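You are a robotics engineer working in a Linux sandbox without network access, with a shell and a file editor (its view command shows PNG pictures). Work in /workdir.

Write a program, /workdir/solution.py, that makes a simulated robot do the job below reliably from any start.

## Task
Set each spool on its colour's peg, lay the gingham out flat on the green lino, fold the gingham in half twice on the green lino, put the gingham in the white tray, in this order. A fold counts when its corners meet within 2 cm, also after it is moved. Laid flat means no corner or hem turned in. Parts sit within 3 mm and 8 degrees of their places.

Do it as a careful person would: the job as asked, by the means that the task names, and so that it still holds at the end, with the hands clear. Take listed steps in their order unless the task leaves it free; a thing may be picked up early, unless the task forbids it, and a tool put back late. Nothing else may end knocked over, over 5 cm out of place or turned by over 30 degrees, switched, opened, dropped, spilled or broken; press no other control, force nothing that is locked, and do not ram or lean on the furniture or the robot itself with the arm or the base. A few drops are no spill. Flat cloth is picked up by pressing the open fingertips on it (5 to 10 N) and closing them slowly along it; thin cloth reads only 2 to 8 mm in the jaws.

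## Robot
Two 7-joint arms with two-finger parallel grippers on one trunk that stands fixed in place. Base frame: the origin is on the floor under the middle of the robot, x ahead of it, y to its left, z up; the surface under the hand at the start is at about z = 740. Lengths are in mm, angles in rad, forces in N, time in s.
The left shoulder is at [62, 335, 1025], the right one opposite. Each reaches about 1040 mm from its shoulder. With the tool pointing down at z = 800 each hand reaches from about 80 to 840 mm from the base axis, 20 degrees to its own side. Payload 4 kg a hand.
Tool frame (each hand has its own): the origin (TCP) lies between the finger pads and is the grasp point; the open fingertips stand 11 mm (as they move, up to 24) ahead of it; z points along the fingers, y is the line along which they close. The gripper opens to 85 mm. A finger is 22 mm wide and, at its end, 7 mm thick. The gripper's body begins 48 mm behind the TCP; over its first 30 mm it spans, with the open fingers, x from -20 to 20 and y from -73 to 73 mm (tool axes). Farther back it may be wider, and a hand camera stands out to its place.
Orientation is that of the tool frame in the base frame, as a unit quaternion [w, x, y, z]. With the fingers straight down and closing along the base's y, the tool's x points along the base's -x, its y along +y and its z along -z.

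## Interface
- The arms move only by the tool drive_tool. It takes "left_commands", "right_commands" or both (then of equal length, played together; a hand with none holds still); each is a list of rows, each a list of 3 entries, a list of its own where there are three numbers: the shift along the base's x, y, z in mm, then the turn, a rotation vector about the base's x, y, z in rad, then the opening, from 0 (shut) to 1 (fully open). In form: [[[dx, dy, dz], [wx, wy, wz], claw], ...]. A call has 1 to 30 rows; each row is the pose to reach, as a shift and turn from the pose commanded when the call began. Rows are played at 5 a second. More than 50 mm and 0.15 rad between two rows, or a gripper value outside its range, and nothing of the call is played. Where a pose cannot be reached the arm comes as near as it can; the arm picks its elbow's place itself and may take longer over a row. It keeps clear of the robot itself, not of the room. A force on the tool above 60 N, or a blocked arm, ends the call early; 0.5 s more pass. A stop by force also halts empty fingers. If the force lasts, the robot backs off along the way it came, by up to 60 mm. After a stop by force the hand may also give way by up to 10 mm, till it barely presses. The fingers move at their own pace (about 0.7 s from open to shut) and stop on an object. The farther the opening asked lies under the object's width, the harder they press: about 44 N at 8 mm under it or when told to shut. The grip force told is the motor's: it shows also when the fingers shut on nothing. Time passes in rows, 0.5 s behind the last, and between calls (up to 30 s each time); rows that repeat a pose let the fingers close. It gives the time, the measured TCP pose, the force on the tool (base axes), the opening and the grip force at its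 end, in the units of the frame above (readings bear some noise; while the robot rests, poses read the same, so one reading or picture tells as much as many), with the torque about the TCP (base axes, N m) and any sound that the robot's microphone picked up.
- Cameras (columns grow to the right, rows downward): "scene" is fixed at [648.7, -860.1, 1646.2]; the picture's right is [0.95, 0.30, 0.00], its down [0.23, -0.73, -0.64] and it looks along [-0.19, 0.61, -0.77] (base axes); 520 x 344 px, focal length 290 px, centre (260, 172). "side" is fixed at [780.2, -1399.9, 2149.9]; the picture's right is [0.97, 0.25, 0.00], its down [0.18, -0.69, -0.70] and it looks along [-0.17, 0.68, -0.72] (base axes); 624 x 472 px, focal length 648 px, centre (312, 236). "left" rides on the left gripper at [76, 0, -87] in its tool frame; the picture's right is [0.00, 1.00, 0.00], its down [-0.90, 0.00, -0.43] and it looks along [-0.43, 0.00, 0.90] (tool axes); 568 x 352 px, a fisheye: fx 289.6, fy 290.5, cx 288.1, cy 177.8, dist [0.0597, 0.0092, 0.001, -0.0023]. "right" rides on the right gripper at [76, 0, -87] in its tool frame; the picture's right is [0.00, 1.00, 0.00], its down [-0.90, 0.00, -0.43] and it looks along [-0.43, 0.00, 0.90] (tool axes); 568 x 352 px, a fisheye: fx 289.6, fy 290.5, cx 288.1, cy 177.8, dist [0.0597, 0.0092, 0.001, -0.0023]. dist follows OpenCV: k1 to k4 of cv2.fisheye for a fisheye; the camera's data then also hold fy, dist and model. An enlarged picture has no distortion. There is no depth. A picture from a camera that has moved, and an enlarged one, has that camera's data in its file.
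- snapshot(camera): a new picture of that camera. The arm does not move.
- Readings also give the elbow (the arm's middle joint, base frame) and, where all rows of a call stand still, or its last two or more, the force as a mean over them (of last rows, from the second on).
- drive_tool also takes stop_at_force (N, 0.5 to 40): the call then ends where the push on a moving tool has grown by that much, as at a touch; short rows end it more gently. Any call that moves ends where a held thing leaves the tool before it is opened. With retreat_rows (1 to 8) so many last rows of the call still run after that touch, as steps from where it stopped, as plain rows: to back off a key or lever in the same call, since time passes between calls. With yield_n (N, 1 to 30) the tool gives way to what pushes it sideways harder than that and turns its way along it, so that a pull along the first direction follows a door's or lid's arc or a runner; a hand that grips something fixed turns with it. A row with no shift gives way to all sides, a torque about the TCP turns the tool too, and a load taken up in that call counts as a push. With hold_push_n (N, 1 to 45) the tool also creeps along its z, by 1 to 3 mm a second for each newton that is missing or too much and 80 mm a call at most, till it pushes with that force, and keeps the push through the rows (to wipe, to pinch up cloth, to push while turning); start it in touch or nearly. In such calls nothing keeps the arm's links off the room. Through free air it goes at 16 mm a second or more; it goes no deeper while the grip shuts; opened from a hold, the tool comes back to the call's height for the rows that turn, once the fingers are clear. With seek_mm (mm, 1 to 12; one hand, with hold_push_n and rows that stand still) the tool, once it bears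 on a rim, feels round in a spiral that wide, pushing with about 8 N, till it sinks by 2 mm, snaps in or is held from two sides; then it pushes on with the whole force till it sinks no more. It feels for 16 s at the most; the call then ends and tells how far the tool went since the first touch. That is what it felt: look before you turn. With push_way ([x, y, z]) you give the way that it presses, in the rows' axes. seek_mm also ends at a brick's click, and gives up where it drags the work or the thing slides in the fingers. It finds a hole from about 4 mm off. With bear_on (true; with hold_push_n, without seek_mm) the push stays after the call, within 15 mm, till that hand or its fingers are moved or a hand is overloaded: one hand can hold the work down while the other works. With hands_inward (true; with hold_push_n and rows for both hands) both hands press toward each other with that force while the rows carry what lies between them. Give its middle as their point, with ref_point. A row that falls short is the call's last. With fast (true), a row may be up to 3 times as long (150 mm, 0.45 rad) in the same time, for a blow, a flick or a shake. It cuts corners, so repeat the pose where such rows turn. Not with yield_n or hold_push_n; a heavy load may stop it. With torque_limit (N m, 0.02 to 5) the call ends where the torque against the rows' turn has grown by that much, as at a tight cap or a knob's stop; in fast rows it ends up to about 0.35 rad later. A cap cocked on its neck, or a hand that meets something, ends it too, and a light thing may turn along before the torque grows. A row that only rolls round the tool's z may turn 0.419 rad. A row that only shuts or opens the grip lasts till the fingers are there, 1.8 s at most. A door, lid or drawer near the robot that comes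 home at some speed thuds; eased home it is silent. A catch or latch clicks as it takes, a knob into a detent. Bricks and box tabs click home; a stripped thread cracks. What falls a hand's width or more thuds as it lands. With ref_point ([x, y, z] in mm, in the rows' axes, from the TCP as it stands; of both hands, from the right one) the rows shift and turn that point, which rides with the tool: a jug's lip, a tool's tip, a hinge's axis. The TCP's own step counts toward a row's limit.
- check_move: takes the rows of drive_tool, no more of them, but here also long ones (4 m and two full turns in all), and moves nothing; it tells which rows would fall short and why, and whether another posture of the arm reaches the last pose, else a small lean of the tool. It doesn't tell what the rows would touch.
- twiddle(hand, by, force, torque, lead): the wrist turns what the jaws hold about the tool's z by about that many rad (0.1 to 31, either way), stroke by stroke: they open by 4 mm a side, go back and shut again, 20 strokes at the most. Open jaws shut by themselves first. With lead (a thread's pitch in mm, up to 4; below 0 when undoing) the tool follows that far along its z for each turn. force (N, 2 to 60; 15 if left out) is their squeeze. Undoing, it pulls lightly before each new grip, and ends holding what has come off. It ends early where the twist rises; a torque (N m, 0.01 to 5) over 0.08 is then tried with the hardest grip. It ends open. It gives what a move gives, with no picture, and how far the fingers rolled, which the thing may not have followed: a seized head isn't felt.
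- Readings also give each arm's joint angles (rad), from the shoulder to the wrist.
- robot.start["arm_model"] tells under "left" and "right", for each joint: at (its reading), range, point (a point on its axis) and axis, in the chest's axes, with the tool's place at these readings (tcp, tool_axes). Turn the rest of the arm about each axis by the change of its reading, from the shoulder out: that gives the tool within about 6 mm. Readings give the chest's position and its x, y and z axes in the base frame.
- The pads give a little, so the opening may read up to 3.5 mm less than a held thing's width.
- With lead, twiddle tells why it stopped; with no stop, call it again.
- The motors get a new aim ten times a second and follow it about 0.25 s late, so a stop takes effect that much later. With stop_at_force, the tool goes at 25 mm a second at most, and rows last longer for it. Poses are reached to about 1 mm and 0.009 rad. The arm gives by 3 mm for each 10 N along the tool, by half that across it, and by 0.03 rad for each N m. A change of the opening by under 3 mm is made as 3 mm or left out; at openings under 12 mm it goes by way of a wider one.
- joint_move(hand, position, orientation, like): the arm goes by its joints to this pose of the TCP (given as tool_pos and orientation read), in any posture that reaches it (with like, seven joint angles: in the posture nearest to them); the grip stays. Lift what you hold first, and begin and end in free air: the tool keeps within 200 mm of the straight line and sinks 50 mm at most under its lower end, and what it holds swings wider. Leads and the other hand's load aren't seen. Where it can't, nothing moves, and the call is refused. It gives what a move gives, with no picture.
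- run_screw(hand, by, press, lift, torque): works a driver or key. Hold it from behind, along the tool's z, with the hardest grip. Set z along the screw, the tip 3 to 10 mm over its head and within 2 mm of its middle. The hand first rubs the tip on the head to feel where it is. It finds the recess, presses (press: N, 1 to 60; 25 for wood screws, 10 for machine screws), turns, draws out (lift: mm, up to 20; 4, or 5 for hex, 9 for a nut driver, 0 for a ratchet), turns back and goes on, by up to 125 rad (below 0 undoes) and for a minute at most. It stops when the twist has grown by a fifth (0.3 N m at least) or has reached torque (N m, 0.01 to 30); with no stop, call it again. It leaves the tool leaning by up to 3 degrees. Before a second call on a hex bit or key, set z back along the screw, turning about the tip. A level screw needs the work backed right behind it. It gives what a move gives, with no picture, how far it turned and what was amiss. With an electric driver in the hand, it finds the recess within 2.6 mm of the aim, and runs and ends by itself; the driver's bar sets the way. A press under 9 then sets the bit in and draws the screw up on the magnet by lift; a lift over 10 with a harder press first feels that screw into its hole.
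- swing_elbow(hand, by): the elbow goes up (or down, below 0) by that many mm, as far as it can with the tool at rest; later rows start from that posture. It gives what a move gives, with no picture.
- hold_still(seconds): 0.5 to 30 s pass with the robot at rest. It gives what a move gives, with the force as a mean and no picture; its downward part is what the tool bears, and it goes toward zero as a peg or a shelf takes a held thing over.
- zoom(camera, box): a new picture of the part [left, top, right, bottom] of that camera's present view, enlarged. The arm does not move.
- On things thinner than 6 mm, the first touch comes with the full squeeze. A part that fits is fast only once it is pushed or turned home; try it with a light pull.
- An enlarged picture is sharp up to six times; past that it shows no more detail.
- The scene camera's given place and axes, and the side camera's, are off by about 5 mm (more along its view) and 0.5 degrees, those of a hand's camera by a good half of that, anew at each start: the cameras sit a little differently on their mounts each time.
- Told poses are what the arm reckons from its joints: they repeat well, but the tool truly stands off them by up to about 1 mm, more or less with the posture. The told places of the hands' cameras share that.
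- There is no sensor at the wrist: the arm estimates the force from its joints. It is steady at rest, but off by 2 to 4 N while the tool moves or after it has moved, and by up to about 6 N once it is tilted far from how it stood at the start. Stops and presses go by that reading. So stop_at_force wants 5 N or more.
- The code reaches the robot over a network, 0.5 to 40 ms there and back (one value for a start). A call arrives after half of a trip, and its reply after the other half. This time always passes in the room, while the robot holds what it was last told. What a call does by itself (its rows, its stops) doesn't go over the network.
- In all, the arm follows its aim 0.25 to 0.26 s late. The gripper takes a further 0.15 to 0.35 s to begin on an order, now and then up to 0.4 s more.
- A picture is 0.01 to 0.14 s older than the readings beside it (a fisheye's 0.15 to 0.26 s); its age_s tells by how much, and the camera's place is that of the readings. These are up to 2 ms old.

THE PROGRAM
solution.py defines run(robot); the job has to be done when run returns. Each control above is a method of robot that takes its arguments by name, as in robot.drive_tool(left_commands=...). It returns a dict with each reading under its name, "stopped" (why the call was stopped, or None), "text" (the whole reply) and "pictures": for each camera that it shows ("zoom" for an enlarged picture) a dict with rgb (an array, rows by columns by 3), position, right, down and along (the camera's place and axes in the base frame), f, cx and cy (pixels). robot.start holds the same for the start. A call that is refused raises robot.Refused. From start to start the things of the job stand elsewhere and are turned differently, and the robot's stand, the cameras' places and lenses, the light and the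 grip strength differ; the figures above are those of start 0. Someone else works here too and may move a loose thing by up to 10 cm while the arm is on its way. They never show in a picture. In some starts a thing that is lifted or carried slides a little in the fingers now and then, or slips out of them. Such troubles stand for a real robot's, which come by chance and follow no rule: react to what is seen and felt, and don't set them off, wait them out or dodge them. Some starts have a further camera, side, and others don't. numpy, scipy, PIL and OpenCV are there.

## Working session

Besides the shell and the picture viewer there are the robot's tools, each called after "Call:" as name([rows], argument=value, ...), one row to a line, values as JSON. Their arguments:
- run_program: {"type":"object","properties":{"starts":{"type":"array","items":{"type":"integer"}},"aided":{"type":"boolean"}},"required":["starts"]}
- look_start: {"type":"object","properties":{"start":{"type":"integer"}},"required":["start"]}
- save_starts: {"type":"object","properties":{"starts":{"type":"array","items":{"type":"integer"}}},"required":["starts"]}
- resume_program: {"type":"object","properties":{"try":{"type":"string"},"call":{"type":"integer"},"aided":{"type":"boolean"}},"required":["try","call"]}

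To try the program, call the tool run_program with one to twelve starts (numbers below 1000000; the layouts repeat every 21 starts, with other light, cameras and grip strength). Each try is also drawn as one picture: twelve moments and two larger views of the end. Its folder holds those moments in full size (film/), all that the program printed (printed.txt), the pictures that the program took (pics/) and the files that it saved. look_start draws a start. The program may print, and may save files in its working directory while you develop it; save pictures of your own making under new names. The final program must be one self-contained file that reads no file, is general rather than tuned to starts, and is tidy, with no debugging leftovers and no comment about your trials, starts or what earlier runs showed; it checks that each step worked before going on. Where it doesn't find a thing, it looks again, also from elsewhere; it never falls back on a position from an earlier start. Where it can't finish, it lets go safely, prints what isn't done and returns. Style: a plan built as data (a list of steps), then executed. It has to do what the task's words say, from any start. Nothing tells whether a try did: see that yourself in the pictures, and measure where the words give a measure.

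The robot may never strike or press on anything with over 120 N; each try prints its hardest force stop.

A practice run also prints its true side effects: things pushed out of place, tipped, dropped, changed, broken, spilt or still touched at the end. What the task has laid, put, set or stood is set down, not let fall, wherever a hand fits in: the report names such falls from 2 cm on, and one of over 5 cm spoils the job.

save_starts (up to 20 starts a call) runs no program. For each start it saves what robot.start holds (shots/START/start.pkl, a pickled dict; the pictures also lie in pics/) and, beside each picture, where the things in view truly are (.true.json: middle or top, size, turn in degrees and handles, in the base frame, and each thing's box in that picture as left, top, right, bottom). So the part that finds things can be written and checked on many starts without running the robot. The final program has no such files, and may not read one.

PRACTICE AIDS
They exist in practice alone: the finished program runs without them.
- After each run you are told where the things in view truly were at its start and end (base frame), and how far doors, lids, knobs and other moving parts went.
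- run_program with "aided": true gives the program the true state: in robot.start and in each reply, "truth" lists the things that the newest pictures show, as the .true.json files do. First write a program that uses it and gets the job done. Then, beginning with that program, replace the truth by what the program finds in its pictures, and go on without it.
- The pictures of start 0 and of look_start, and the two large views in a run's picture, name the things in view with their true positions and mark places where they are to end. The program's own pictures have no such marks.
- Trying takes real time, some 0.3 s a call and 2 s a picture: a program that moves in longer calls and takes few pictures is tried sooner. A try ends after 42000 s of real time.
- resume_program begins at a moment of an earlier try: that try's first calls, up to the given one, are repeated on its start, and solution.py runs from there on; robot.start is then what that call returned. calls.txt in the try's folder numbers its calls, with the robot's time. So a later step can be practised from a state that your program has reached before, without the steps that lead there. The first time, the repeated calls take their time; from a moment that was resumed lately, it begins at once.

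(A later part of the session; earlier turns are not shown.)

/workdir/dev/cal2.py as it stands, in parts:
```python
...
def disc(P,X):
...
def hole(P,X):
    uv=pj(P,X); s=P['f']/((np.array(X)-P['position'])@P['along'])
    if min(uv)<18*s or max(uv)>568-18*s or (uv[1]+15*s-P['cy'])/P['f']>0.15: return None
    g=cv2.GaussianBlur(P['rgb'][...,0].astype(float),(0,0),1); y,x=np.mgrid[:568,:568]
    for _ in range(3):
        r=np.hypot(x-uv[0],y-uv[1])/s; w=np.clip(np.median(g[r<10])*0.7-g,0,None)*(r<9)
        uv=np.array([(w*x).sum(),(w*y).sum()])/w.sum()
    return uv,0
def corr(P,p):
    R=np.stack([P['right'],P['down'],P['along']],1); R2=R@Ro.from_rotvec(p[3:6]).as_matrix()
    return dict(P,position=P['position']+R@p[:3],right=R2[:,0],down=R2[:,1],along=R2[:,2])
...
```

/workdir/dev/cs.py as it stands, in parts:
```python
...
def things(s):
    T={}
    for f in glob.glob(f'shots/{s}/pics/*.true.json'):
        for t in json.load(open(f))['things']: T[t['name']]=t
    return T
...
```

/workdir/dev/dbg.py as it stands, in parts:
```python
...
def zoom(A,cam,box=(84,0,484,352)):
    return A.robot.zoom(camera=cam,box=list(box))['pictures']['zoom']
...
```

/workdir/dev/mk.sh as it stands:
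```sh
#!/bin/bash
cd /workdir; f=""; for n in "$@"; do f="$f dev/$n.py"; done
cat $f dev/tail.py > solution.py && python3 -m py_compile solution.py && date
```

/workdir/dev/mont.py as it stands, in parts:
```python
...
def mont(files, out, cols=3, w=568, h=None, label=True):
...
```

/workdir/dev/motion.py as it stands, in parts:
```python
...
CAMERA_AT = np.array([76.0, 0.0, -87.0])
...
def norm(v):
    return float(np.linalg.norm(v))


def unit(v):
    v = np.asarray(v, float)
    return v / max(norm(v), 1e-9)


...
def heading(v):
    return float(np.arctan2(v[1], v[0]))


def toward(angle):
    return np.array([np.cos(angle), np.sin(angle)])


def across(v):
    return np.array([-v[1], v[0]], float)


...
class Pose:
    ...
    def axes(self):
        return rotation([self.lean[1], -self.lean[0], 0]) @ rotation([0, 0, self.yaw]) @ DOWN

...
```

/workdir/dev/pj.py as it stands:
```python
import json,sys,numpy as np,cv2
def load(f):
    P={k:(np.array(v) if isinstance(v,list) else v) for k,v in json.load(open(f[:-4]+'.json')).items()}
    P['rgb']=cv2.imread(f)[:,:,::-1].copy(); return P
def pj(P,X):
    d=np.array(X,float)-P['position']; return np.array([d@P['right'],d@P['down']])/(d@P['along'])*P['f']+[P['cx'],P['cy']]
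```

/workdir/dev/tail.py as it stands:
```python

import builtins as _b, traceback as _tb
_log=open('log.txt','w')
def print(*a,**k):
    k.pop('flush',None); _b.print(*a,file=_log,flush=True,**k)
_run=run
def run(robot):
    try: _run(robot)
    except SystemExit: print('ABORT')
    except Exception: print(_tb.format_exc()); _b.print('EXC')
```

```bash
cd /workdir; cat > dev/cal3.py <<'EOF'
import sys; sys.path.insert(0,'dev')
from cal2 import *
from scipy.optimize import minimize
C=np.array([[0,1,0],[-.9025,0,-.4306],[-.4306,0,.9025]])
def fit(P,tip=11,hx=11,w=42.6):
    g=np.log(cv2.GaussianBlur(P['rgb'][...,1].astype(np.float32),(0,0),1.5)+10)
    pts=[];nrm=[]
    for s in (-1,1):
        for x in np.linspace(-7,7,8): pts.append([x,s*w,tip]); nrm.append([0,0,1])
        for z in np.linspace(tip-24,tip-4,8): pts.append([-hx,s*w,z]); nrm.append([-1,0,0])
        for y in np.linspace(.5,2.5,6): pts.append([hx,s*(w+y),tip]); nrm.append([.3,0,.3])
    pts=np.array(pts,float);nrm=np.array(nrm,float)
    def score(T,e):
        v=[]
        for k in (e,-e):
            c=((pts+k*nrm-[76,0,-87])@C.T)[None]-T[:,None]
            v.append(cv2.remap(g,(c[...,0]/c[...,2]*P['f']+P['cx']).astype(np.float32),(c[...,1]/c[...,2]*P['f']+P['cy']).astype(np.float32),1))
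        return np.clip(v[0]-v[1],-.2,.6).mean(1)
    best=np.zeros(3)
    for span,n,e in ((8,27,2.5),(1.5,13,1.2),(.5,11,1.0)):
        a=np.linspace(-span,span,n); T=best+np.stack(np.meshgrid(a,a,a),-1).reshape(-1,3); sc=score(T,e); best=T[sc.argmax()]
    return best,sc.max()
if __name__=='__main__':
 E=[]
 for d in sorted(glob.glob('runs/016*')):
    s=int(d.split('start')[1]); T=things(s); B=np.array(T['thread board']['centre'])
    fs=sorted(glob.glob(d+'/pics/*zoom.png')); t,sc=fit(load(fs[0])); print(s,t,round(sc,2),fit(load(fs[1])))
    for k,f in enumerate(fs[2:]):
        P=load(f); e=[]
        for i in range(4):
            X=B+[-120+60*i,40,22]; o=disc(P,X)
            if o: e.append((X,o[0]))
        for n,q in T.items():
            if 'spool' in n and q['tilt']==0:
                X=np.array(q['centre'])+[0,0,21]; o=hole(P,X)
                if o: e.append((X,o[0]))
        r=[]
        for Q in (P,corr(P,np.r_[t,0,0,0])):
            r.append(np.median([(uv-pj(Q,X))*((X-Q['position'])@Q['along'])/Q['f'] for X,uv in e],0))
        print('    ',r[0],r[1]); E.append(r)
 E=np.array(E); print(E.mean(0),E.std(0))
EOF
python3 dev/cal3.py
```

```text
11 [ 0.37 -1.53 -2.48] 0.37 (array([ 0.37, -1.4 ,  2.48]), np.float32(0.45342636))
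     [-0.37 -1.39] [ 0.17 -2.99]
     [-0.24 -1.25] [-0.45 -3.27]
     [-1.6  -1.69] [-0.74 -3.19]
     [-0.37 -1.52] [-0.37 -3.73]
16 [-3.43 -1.69  2.68] 0.41 (array([ 1.7 , -2.76,  8.  ]), np.float32(0.38023633))
     [4.35 3.19] [0.62 1.55]
     [4.38 2.43] [1.26 0.7 ]
     [3.21 0.66] [-0.24 -0.63]
     [3.68 2.16] [0.75 1.09]
17 [-3.79 -1.28  2.69] 0.4 (array([-0.47, -0.62, -2.08]), np.float32(0.4625542))
     [ 4.34 -1.45] [ 0.51 -2.55]
     [ 4.24 -1.14] [ 0.68 -2.21]
     [ 4.15 -1.96] [ 0.12 -2.53]
     [ 4.81 -0.54] [ 1.31 -1.07]
2 [-0.87 -3.13  0.23] 0.37 (array([1.48, 0.57, 2.93]), np.float32(0.40654933))
     [ 1.45 -0.53] [ 0.51 -3.6 ]
     [ 2.25 -0.46] [ 1.38 -3.57]
     [ 1.28 -0.71] [ 0.36 -3.84]
     [ 0.24 -0.21] [-0.62 -3.31]
20 [ 1.38 -1.69  1.56] 0.4 (array([ 3.49, -0.97, -0.8 ]), np.float32(0.45667675))
     [2.34 1.81] [3.35 0.15]
     [-0.14  0.49] [ 1.67 -1.29]
     [-1.18  0.08] [-0.16 -1.42]
     [-1.71  0.19] [-0.27 -0.98]
4 [ 1.48 -2.41 -1.42] 0.39 (array([ 2.11, -0.05, -2.13]), np.float32(0.3704896))
     [-2.76 -0.95] [-1.13 -3.69]
     [-1.02 -0.65] [ 0.06 -3.33]
     [-2.69 -1.97] [-1.25 -4.84]
     [-3.67  1.59] [-2.54 -1.3 ]
[[ 1.04 -0.16]
 [ 0.21 -2.08]] [[2.61 1.43]
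 [1.14 1.7 ]]
```

```bash
cd /workdir
cat > dev/see.py <<'EOF'


# ---------------------------------------------------------------- pictures

TABLE = 740.0
CAMERA_TILT = 0.445
CAMERA_AXES = np.array([[0, 1, 0], [-0.9025, 0, -0.4306], [-0.4306, 0, 0.9025]])
ABOVE_FINGERS, WIDE, FINGERTIPS = (168, 0, 408, 240), (112, 0, 464, 352), (144, 64, 432, 352)


def lookup(image, pixels):
    """The image's values at these (column, row) places."""
    pixels = np.asarray(pixels, np.float32)
    grid = pixels.reshape(-1, pixels.shape[-2], 2)
    values = cv2.remap(image, grid, None, cv2.INTER_LINEAR, borderMode=cv2.BORDER_REPLICATE)
    return values.reshape(pixels.shape[:-1] + image.shape[2:])


def blur(image, sigma):
    return cv2.GaussianBlur(image.astype(np.float32), (0, 0), sigma)


def circle(count):
    angles = np.arange(count) * 2 * np.pi / count
    return np.stack([np.cos(angles), np.sin(angles)], -1)


def lattice(*ranges):
    return np.stack(np.meshgrid(*ranges, indexing="ij"), -1).reshape(-1, len(ranges))


class Picture:
    """An enlarged picture of a hand's camera, which truly sits off its told place by offset."""

    def __init__(self, shot, offset=(0, 0, 0)):
        self.rgb = np.asarray(shot["rgb"], np.float32)
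        self.axes = np.array([shot["right"], shot["down"], shot["along"]])
        self.eye = np.array(shot["position"]) + np.array(offset) @ self.axes
        self.f, self.centre = shot["f"], np.array([shot["cx"], shot["cy"]])

    def sample(self, points):
        """The colours at these points, and whether each shows in the picture clear of the fingers."""
        seen_from = (points - self.eye) @ self.axes.T
        slopes = seen_from[..., :2] / np.maximum(seen_from[..., 2:], 1)
        pixels = slopes * self.f + self.centre
        inside = np.all((pixels > 1) & (pixels < len(self.rgb) - 2), -1)
        clear = (slopes[..., 1] < 0.11) | ((abs(slopes[..., 0]) < 0.27) & (slopes[..., 1] < 0.55))
        return lookup(self.rgb, pixels), inside & clear

    def onto(self, point, z):
        """Where the line of sight through this point crosses the height z."""
        ray = point - self.eye
        return (self.eye + ray * (z - self.eye[2]) / ray[2])[:2]


def camera_offset(picture):
    """How far a hand's camera sits off its told place (its own axes), from the outline of the open pads."""
    half, tip, face = 11.3, 9.7, 42.6
    edge = [((x, face, tip), (0, 0, 1)) for x in np.linspace(-7, 7, 8)]
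    edge += [((-half, face, z), (-1, 0, 0)) for z in np.linspace(tip - 24, tip - 4, 8)]
    edge += [((half, face + y, tip), (0.3, 0, 0.3)) for y in np.linspace(0.5, 2.5, 6)]
    points, outward = np.concatenate([edge, np.array(edge) * [1, -1, 1]]).transpose(1, 0, 2)
    light = np.log(blur(picture.rgb[..., 1], 1.5) + 10)

    def light_at(places, offsets):
        seen = ((places - CAMERA_AT) @ CAMERA_AXES.T)[None] - offsets[:, None]
        return lookup(light, seen[..., :2] / seen[..., 2:] * picture.f + picture.centre)

    best = np.zeros(3)
    for span, count, step in ((9, 29, 2.5), (1.5, 13, 1.2), (0.5, 11, 1.0)):
        offsets = best + lattice(*[np.linspace(-span, span, count)] * 3)
        contrast = light_at(points + step * outward, offsets) - light_at(points - step * outward, offsets)
        best = offsets[np.clip(contrast, -0.2, 0.6).mean(1).argmax()]
    return best


class Map:
    """Pictures laid onto a level plane; each place shows the picture that saw it most steeply."""

    def __init__(self, pictures, z, middle, half, grain=1.0):
        self.z, self.grain, self.origin = z, grain, np.array(middle[:2], float) - half
        xs, ys = (self.origin[i] + np.arange(0, 2 * np.broadcast_to(half, 2)[i], grain) for i in (0, 1))
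        self.xy = np.stack(np.meshgrid(xs, ys), -1)
        points = np.dstack([self.xy, np.full(self.xy.shape[:2], z)])
        self.rgb, best = np.zeros(points.shape, np.float32), np.full(points.shape[:2], np.inf)
        for picture in pictures:
            rgb, seen = picture.sample(points)
            slant = np.linalg.norm(self.xy - picture.eye[:2], axis=-1) / (picture.eye[2] - z)
            better = seen & (slant < best)
            self.rgb[better], best[better] = rgb[better], slant[better]
        self.seen = np.isfinite(best)
        self.rgb = blur(self.rgb, 0.7) + 1
        self.hue, self.saturation, self.light = cv2.split(cv2.cvtColor(self.rgb, cv2.COLOR_RGB2HSV))
        greenish = self.seen & self.hued(75, 190, 0.08) & (self.saturation < 0.55) & (self.light > 40)
        self.lino_rgb = np.median(self.rgb[greenish], 0) if greenish.mean() > 0.01 else np.array([110, 145, 120])
        tint = np.log(self.rgb / self.lino_rgb)
        self.warmth, self.shade = tint[..., 0] - tint[..., 1], np.exp(tint[..., 1])
        self.lino = self.seen & self.hued(65, 195, 0.05) & (self.warmth < 0.11) & (self.shade > 0.3)

    def hued(self, low, high, saturation):
        return ((self.hue - low) % 360 < (high - low) % 360) & (self.saturation > saturation)

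    def colour(self, name):
        """Where the map shows this colour of thread or disc."""
        return self.seen & {
            "red": self.hued(335, 14, 0.35),
            "green": self.hued(95, 165, 0.3) & (self.warmth < -0.17),
            "blue": self.hued(200, 250, 0.35),
            "yellow": self.hued(39, 72, 0.4),
            "black": (self.saturation < 0.25) & (self.shade < 0.72) & (self.warmth > 0.08),
        }[name]

    def at(self, image, xy):
        xy = np.asarray(xy, float)
        return lookup(image.astype(np.float32), (np.atleast_2d(xy) - self.origin) / self.grain).reshape(
            xy.shape[:-1] + image.shape[2:])

    def distance(self, mask):
        """How far each place is from the mask."""
        return cv2.distanceTransform((~mask).astype(np.uint8), cv2.DIST_L2, 5) * self.grain

    def grown(self, mask, by):
        return self.distance(mask) <= by if by > 0 else self.distance(~mask) > -by

    def box(self, middle, way, half_length, half_width):
        offset = self.xy - middle
        return (abs(offset @ way) <= half_length) & (abs(offset @ across(way)) <= half_width)

    def spot(self, middle, radius):
        return np.linalg.norm(self.xy - middle, axis=-1) <= radius

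    def outlines(self, mask):
        """The outline of each patch in the mask, the largest first."""
        found, _ = cv2.findContours(mask.astype(np.uint8), cv2.RETR_EXTERNAL, cv2.CHAIN_APPROX_NONE)
        return [self.origin + c[:, 0] * self.grain for c in sorted(found, key=cv2.contourArea, reverse=True)]

    def filled(self, outline):
        mask = np.zeros(self.seen.shape, np.uint8)
        cv2.fillPoly(mask, [np.round((outline - self.origin) / self.grain).astype(np.int32)], 1)
        return mask > 0

    def gingham(self):
        """Where the map shows cloth with orange and pale checks."""
        warm = self.seen & (self.warmth > 0.11) & (self.shade > 0.35)
        orange = warm & self.hued(8, 36, 0.2) & (self.saturation > blur(self.saturation, 9 / self.grain) + 0.12)
        checked = blur(orange, 12 / self.grain) > 0.09
        core = self.grown(self.grown(checked & warm, -14), 14)
        return warm & self.grown(core, 14)


def area(outline):
    return cv2.contourArea(outline.astype(np.float32))


def hull(outline):
    return cv2.convexHull(outline.astype(np.float32))[:, 0].astype(float)


def centroid(outline):
    moments = cv2.moments(outline.astype(np.float32))
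    return np.array([moments["m10"], moments["m01"]]) / max(moments["m00"], 1e-6)


# ---------------------------------------------------------------- finding pegs and spools

COLOURS = ("red", "green", "blue", "yellow", "black")
SPOOL_RADIUS, SPOOL_LENGTH, THREAD_RADIUS, THREAD_LENGTH = 15.0, 42.0, 13.0, 35.0
BOARD_TOP, STAND_TOP, PEG_TOP, PEG_PITCH, DISC_RADIUS = TABLE + 8, TABLE + 26, TABLE + 56, 60.0, 21.3


def find_disc(picture, near):
    """The middle of the disc that lies about there, whatever its colour; None if there is none."""
    view = Map([picture], STAND_TOP, near, 40, 0.5)
    lab = cv2.cvtColor(view.rgb / 256, cv2.COLOR_RGB2Lab) * [0.3, 1, 1]
    inner = np.median(lab[view.spot(near, 14)], 0)
    outer = np.median(lab[view.spot(near, 29) & ~view.spot(near, 24)], 0)
    like = (lab - outer) @ (inner - outer) > 0.5 * norm(inner - outer) ** 2
    for outline in view.outlines(view.grown(view.grown(like & view.spot(near, 30), -1), 1))[:1]:
        middle, radius = cv2.minEnclosingCircle(outline.astype(np.float32))
        if abs(radius - DISC_RADIUS) < 2 and area(hull(outline)) > 0.85 * np.pi * radius ** 2:
            return centroid(hull(outline))


def find_pegs(view):
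    """Each colour's peg, from the row of discs under them; None if the row doesn't show."""
    discs = []
    for name in COLOURS[:-1]:
        for outline in view.outlines(view.grown(view.colour(name), 1.5))[:6]:
            radius = cv2.minEnclosingCircle(outline.astype(np.float32))[1]
            if abs(radius - DISC_RADIUS - 1) < 4.5 and area(hull(outline)) > 0.78 * np.pi * radius ** 2:
                discs.append((name, centroid(hull(outline))))
    for (_, a), (_, b) in itertools.combinations(discs, 2):
        if abs(norm(b - a) - PEG_PITCH) > 6:
            continue
        slots = {name: (p - a) @ unit(b - a) / PEG_PITCH for name, p in discs
                 if abs((p - a) @ across(unit(b - a))) < 12 and norm(p - a) < 4.3 * PEG_PITCH}
        if len(slots) < 4 or any(abs(s - round(s)) > 0.2 for s in slots.values()):
            continue
        pegs = {name: p for name, p in discs if slots.get(name) == (p - a) @ unit(b - a) / PEG_PITCH}
        taken = [round(slots[name]) for name in pegs]
        pitch, first = np.polyfit(taken, list(pegs.values()), 1)
        free = [first + k * pitch for k in range(max(taken) - 4, min(taken) + 5) if k not in taken]
        dark = [view.at(view.colour("black"), p + 13 * circle(12)).mean() for p in free]
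        if free and max(dark) > 0.4:
            return {**pegs, "black": free[int(np.argmax(dark))]}


class Spool:
    """A standing spool's top, or a lying spool's middle and axis."""

    def __init__(self, xy, axis=None):
        self.xy, self.axis = np.array(xy, float), axis

    def footprint(self, view, margin=0.0):
        if self.axis is None:
            return view.spot(self.xy, SPOOL_RADIUS + margin)
        return view.box(self.xy, self.axis, SPOOL_LENGTH / 2 + margin, SPOOL_RADIUS + margin)


def find_holes(view):
    """Dark holes with bright wood all round them."""
    light = blur(view.rgb[..., 0], 1.0 / view.grain)
    ring = [view.xy + 9 * way for way in circle(12)]
    dimmest = np.min([view.at(light, xy) for xy in ring], 0)
    wooden = np.all([view.at(view.seen & (view.warmth > 0.08), xy) > 0.5 for xy in ring], 0)
    holes = []
    for outline in view.outlines(wooden & (light < 0.62 * dimmest) & (dimmest > 0.75 * view.lino_rgb[0])):
        middle = outline.mean(0)
        depth = np.clip(0.75 * view.at(dimmest, middle) - light, 0, None) * view.spot(middle, 6.5)
        if 18 < (depth > 0).sum() * view.grain ** 2 < 95:
            holes.append((view.xy * depth[..., None]).sum((0, 1)) / depth.sum())
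    return holes


def find_lying(view):
    """Spools on their sides: a block of thread between two wooden flanges."""
    along, wide = THREAD_LENGTH / 2, THREAD_RADIUS
    body = lattice(np.linspace(2 - along, along - 2, 7), np.linspace(2 - wide, wide - 2, 5))
    flanges = lattice([-along - 2, along + 2], np.linspace(-wide + 2, wide - 2, 7))
    sides = lattice(np.linspace(4 - along, along - 4, 7), [-wide - 2.5, wide + 2.5])
    trials = lattice(np.arange(-5, 5.1), np.arange(-5, 5.1), np.radians(np.arange(0, 180, 3)))
    cos, sin = np.cos(trials[:, 2:]), np.sin(trials[:, 2:])
    spools = []
    for name in COLOURS:
        thread = view.colour(name)
        wood = (view.warmth > 0.13) & (view.shade > 0.6) & ~thread & view.seen
        thread_blur, wood_blur = blur(thread, 1 / view.grain), blur(wood, 1 / view.grain)
        for outline in view.outlines(view.grown(view.grown(thread, -3), 3)):
            if not 400 < area(outline) < 1350:
                continue

            def shares(image, points):
                turned = np.stack([cos * points[:, 0] - sin * points[:, 1], sin * points[:, 0] + cos * points[:, 1]], -1)
                return view.at(image, centroid(outline) + trials[:, None, :2] + turned)

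            inside = shares(thread_blur, body).mean(1)
            ends = shares(wood_blur, flanges).reshape(len(trials), 2, -1).mean(2)
            beside = shares(thread_blur + 0.3 * wood_blur, sides).mean(1)
            best = (2 * inside + ends.mean(1) - beside).argmax()
            if inside[best] > 0.6 and ends[best].min() > 0.45:
                spools.append(Spool(centroid(outline) + trials[best, :2], toward(trials[best, 2])))
    return spools
EOF
sed -i '1s/^/import itertools\n\n/' dev/motion.py
cat > dev/t1.py <<'EOF'
import sys,glob,time; sys.path.insert(0,'dev')
exec(open('dev/motion.py').read()+open('dev/see.py').read())
from pj import load; from cs import things; from mont import mont
np.set_printoptions(precision=1,suppress=True,linewidth=150)
ims=[]
for d in sorted(glob.glob('runs/016*')):
    s=int(d.split('start')[1]); T=things(s); B=np.array(T['thread board']['centre'])
    fs=sorted(glob.glob(d+'/pics/*zoom.png')); off=camera_offset(Picture(load(fs[0])))
    for k,f in enumerate(fs[2:]):
        t=time.time(); P=Picture(load(f),off); mid=P.eye[:2]*0+B[:2]
        pegs=find_pegs(Map([P],STAND_TOP,mid,250,1.5))
        H=find_holes(Map([P],788,mid,250)); V=Map([P],760,mid,250); S=find_lying(V)
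        def err(xy):
            n,q=min(((n,q) for n,q in T.items() if 'spool' in n),key=lambda a:norm(np.array(a[1]['centre'][:2])-xy)); return f"{n[:3]}T{q['tilt']}{xy-q['centre'][:2]}"
        print(s,k,'pegs',pegs and np.mean(list(pegs.values()),0)-B[:2]-[0,40],'H',*[err(h) for h in H],'L',*[err(q.xy)+str(round(np.degrees(heading(q.axis)))) for q in S],round(time.time()-t,1))
        if k in (0,2):
            im=V.rgb.copy(); g=V.gingham(); im[g]=im[g]*.5+[0,0,120]; im[V.lino]*=0.5; ims.append(np.clip(im,0,255).astype(np.uint8)[::-1,:,::-1].copy())
mont(ims,'view/m.png',4,400)
EOF
python3 dev/t1.py
```

```text
11 0 pegs [-0.3  0.2] H blaT0[-0.1  0.4] yelT0[-0.3  0.4] L redT90[-2.4  0.7]81 bluT90[-0.2 -0.1]84 0.4
11 1 pegs None H blaT0[0.8 0.7] yelT0[0.5 0.6] L bluT90[-0.2 -0.4]84 0.4
11 2 pegs None H blaT0[-0.4  0.6] L redT90[ 0.9 -0.5]81 greT90[2.  2.9]6 0.4
11 3 pegs [0.  0.6] H blaT0[-0.   0.1] yelT0[-0.3  0.2] L redT90[-1.4 -2.2]81 greT90[1.9 5.5]6 bluT90[-0.2 -3.1]81 0.4
16 0 pegs [-0.8  2.5] H greT0[-0.6  2.1] yelT0[-1.6  3.3] redT18[-0.7 -4.2] greT0[32.1 52.3] L bluT90[-0.   2.2]75 blaT90[0.  2.6]84 0.4
16 1 pegs None H yelT0[-2.4  0.7] redT18[-2.  -5.6] L bluT90[-1.3 -1.1]75 blaT90[-0.3 -0.4]84 0.4
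16 2 pegs None H greT0[-0.1  0.3] L 0.4
16 3 pegs [-1.2 -1.5] H greT0[-0.2 -0.8] yelT0[-1.1 -2.5] redT18[ 1.5 -6.3] greT0[35.6 62.2] L bluT90[ 1.3 -5.6]78 blaT90[ 4.8 -5.9]87 0.4
17 0 pegs [-0.6 -2.3] H greT0[ 0.1 -2.2] yelT0[-0.6 -2.2] L redT90[ 0.3 -2.3]96 0.4
17 1 pegs None H yelT0[ 0.9 -1.8] bluT0[-0.1 -1.9] L redT90[ 1.1 -3. ]96 0.4
17 2 pegs None H greT0[ 1.4 -2. ] L blaT90[ 1.3 -3.6]174 0.3
17 3 pegs [ 1.6 -0.4] H greT0[ 1.7 -1.1] yelT0[ 0.9 -0.5] bluT0[-0.2 -0.7] L redT90[ 3.6 -3.2]99 0.4
2 0 pegs [-0.5 -1.1] H blaT0[-0.9 -1.2] redT0[-1.3 -0.8] yelT0[-1.6 -0.2] bluT0[-2.7  0.7] L 0.4
2 1 pegs None H yelT0[-0.2 -1.1] bluT0[-0.7 -1.9] redT0[ 0.2 -0.5] L 0.4
2 2 pegs None H blaT0[-0.1 -0.9] greT17[ 5.1 -5.6] redT0[-0.6 -0.9] L 0.4
2 3 pegs [-0.2  0.9] H blaT0[-0.1  0.3] redT0[-0.4  0.3] yelT0[-0.7  0.3] bluT0[-1.   0.2] L 0.4
20 0 pegs [-3.4  1.1] H blaT0[-3.5  0.8] yelT0[-5.1 -0.5] bluT0[-5.1  2.7] L redT90[-4.5  1.2]84 0.5
20 1 pegs None H bluT0[-0.4 -1.2] L redT90[ 0.3 -0.7]84 0.3
20 2 pegs None H blaT0[-0.2 -0.1] yelT0[ 3.4 -0.8] L greT90[1.3 2.4]177 0.3
20 3 pegs [-0.4  0.7] H blaT0[0.3 0.5] bluT0[-0.6 -0.9] yelT0[1.1 2.8] L redT90[ 1.6 -3.1]84 0.3
4 0 pegs [ 1.9 -0.7] H bluT0[2.7 0.3] redT0[ 1.6 -0.5] yelT0[ 1.6 -0.9] L greT90[ 4.  -0.4]105 redT0[75.3 71.6]87 0.4
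4 1 pegs None H yelT0[ 0.9 -0.1] redT0[1.  0.6] blaT19[ 4.8 -6.8] L 0.3
4 2 pegs None H bluT0[ 2.7 -0.4] redT0[3.4 0.5] L greT90[7.  0.2]102 0.3
4 3 pegs None H redT0[-2.9  0.6] yelT0[-3.2  0.1] bluT0[-2.3  1.5] blaT19[ 0.8 -4.6] L greT90[-4.2 -1.4]102 blaT19[21.1 58.8]177 0.4<string>:296: RuntimeWarning: overflow encountered in multiply
```

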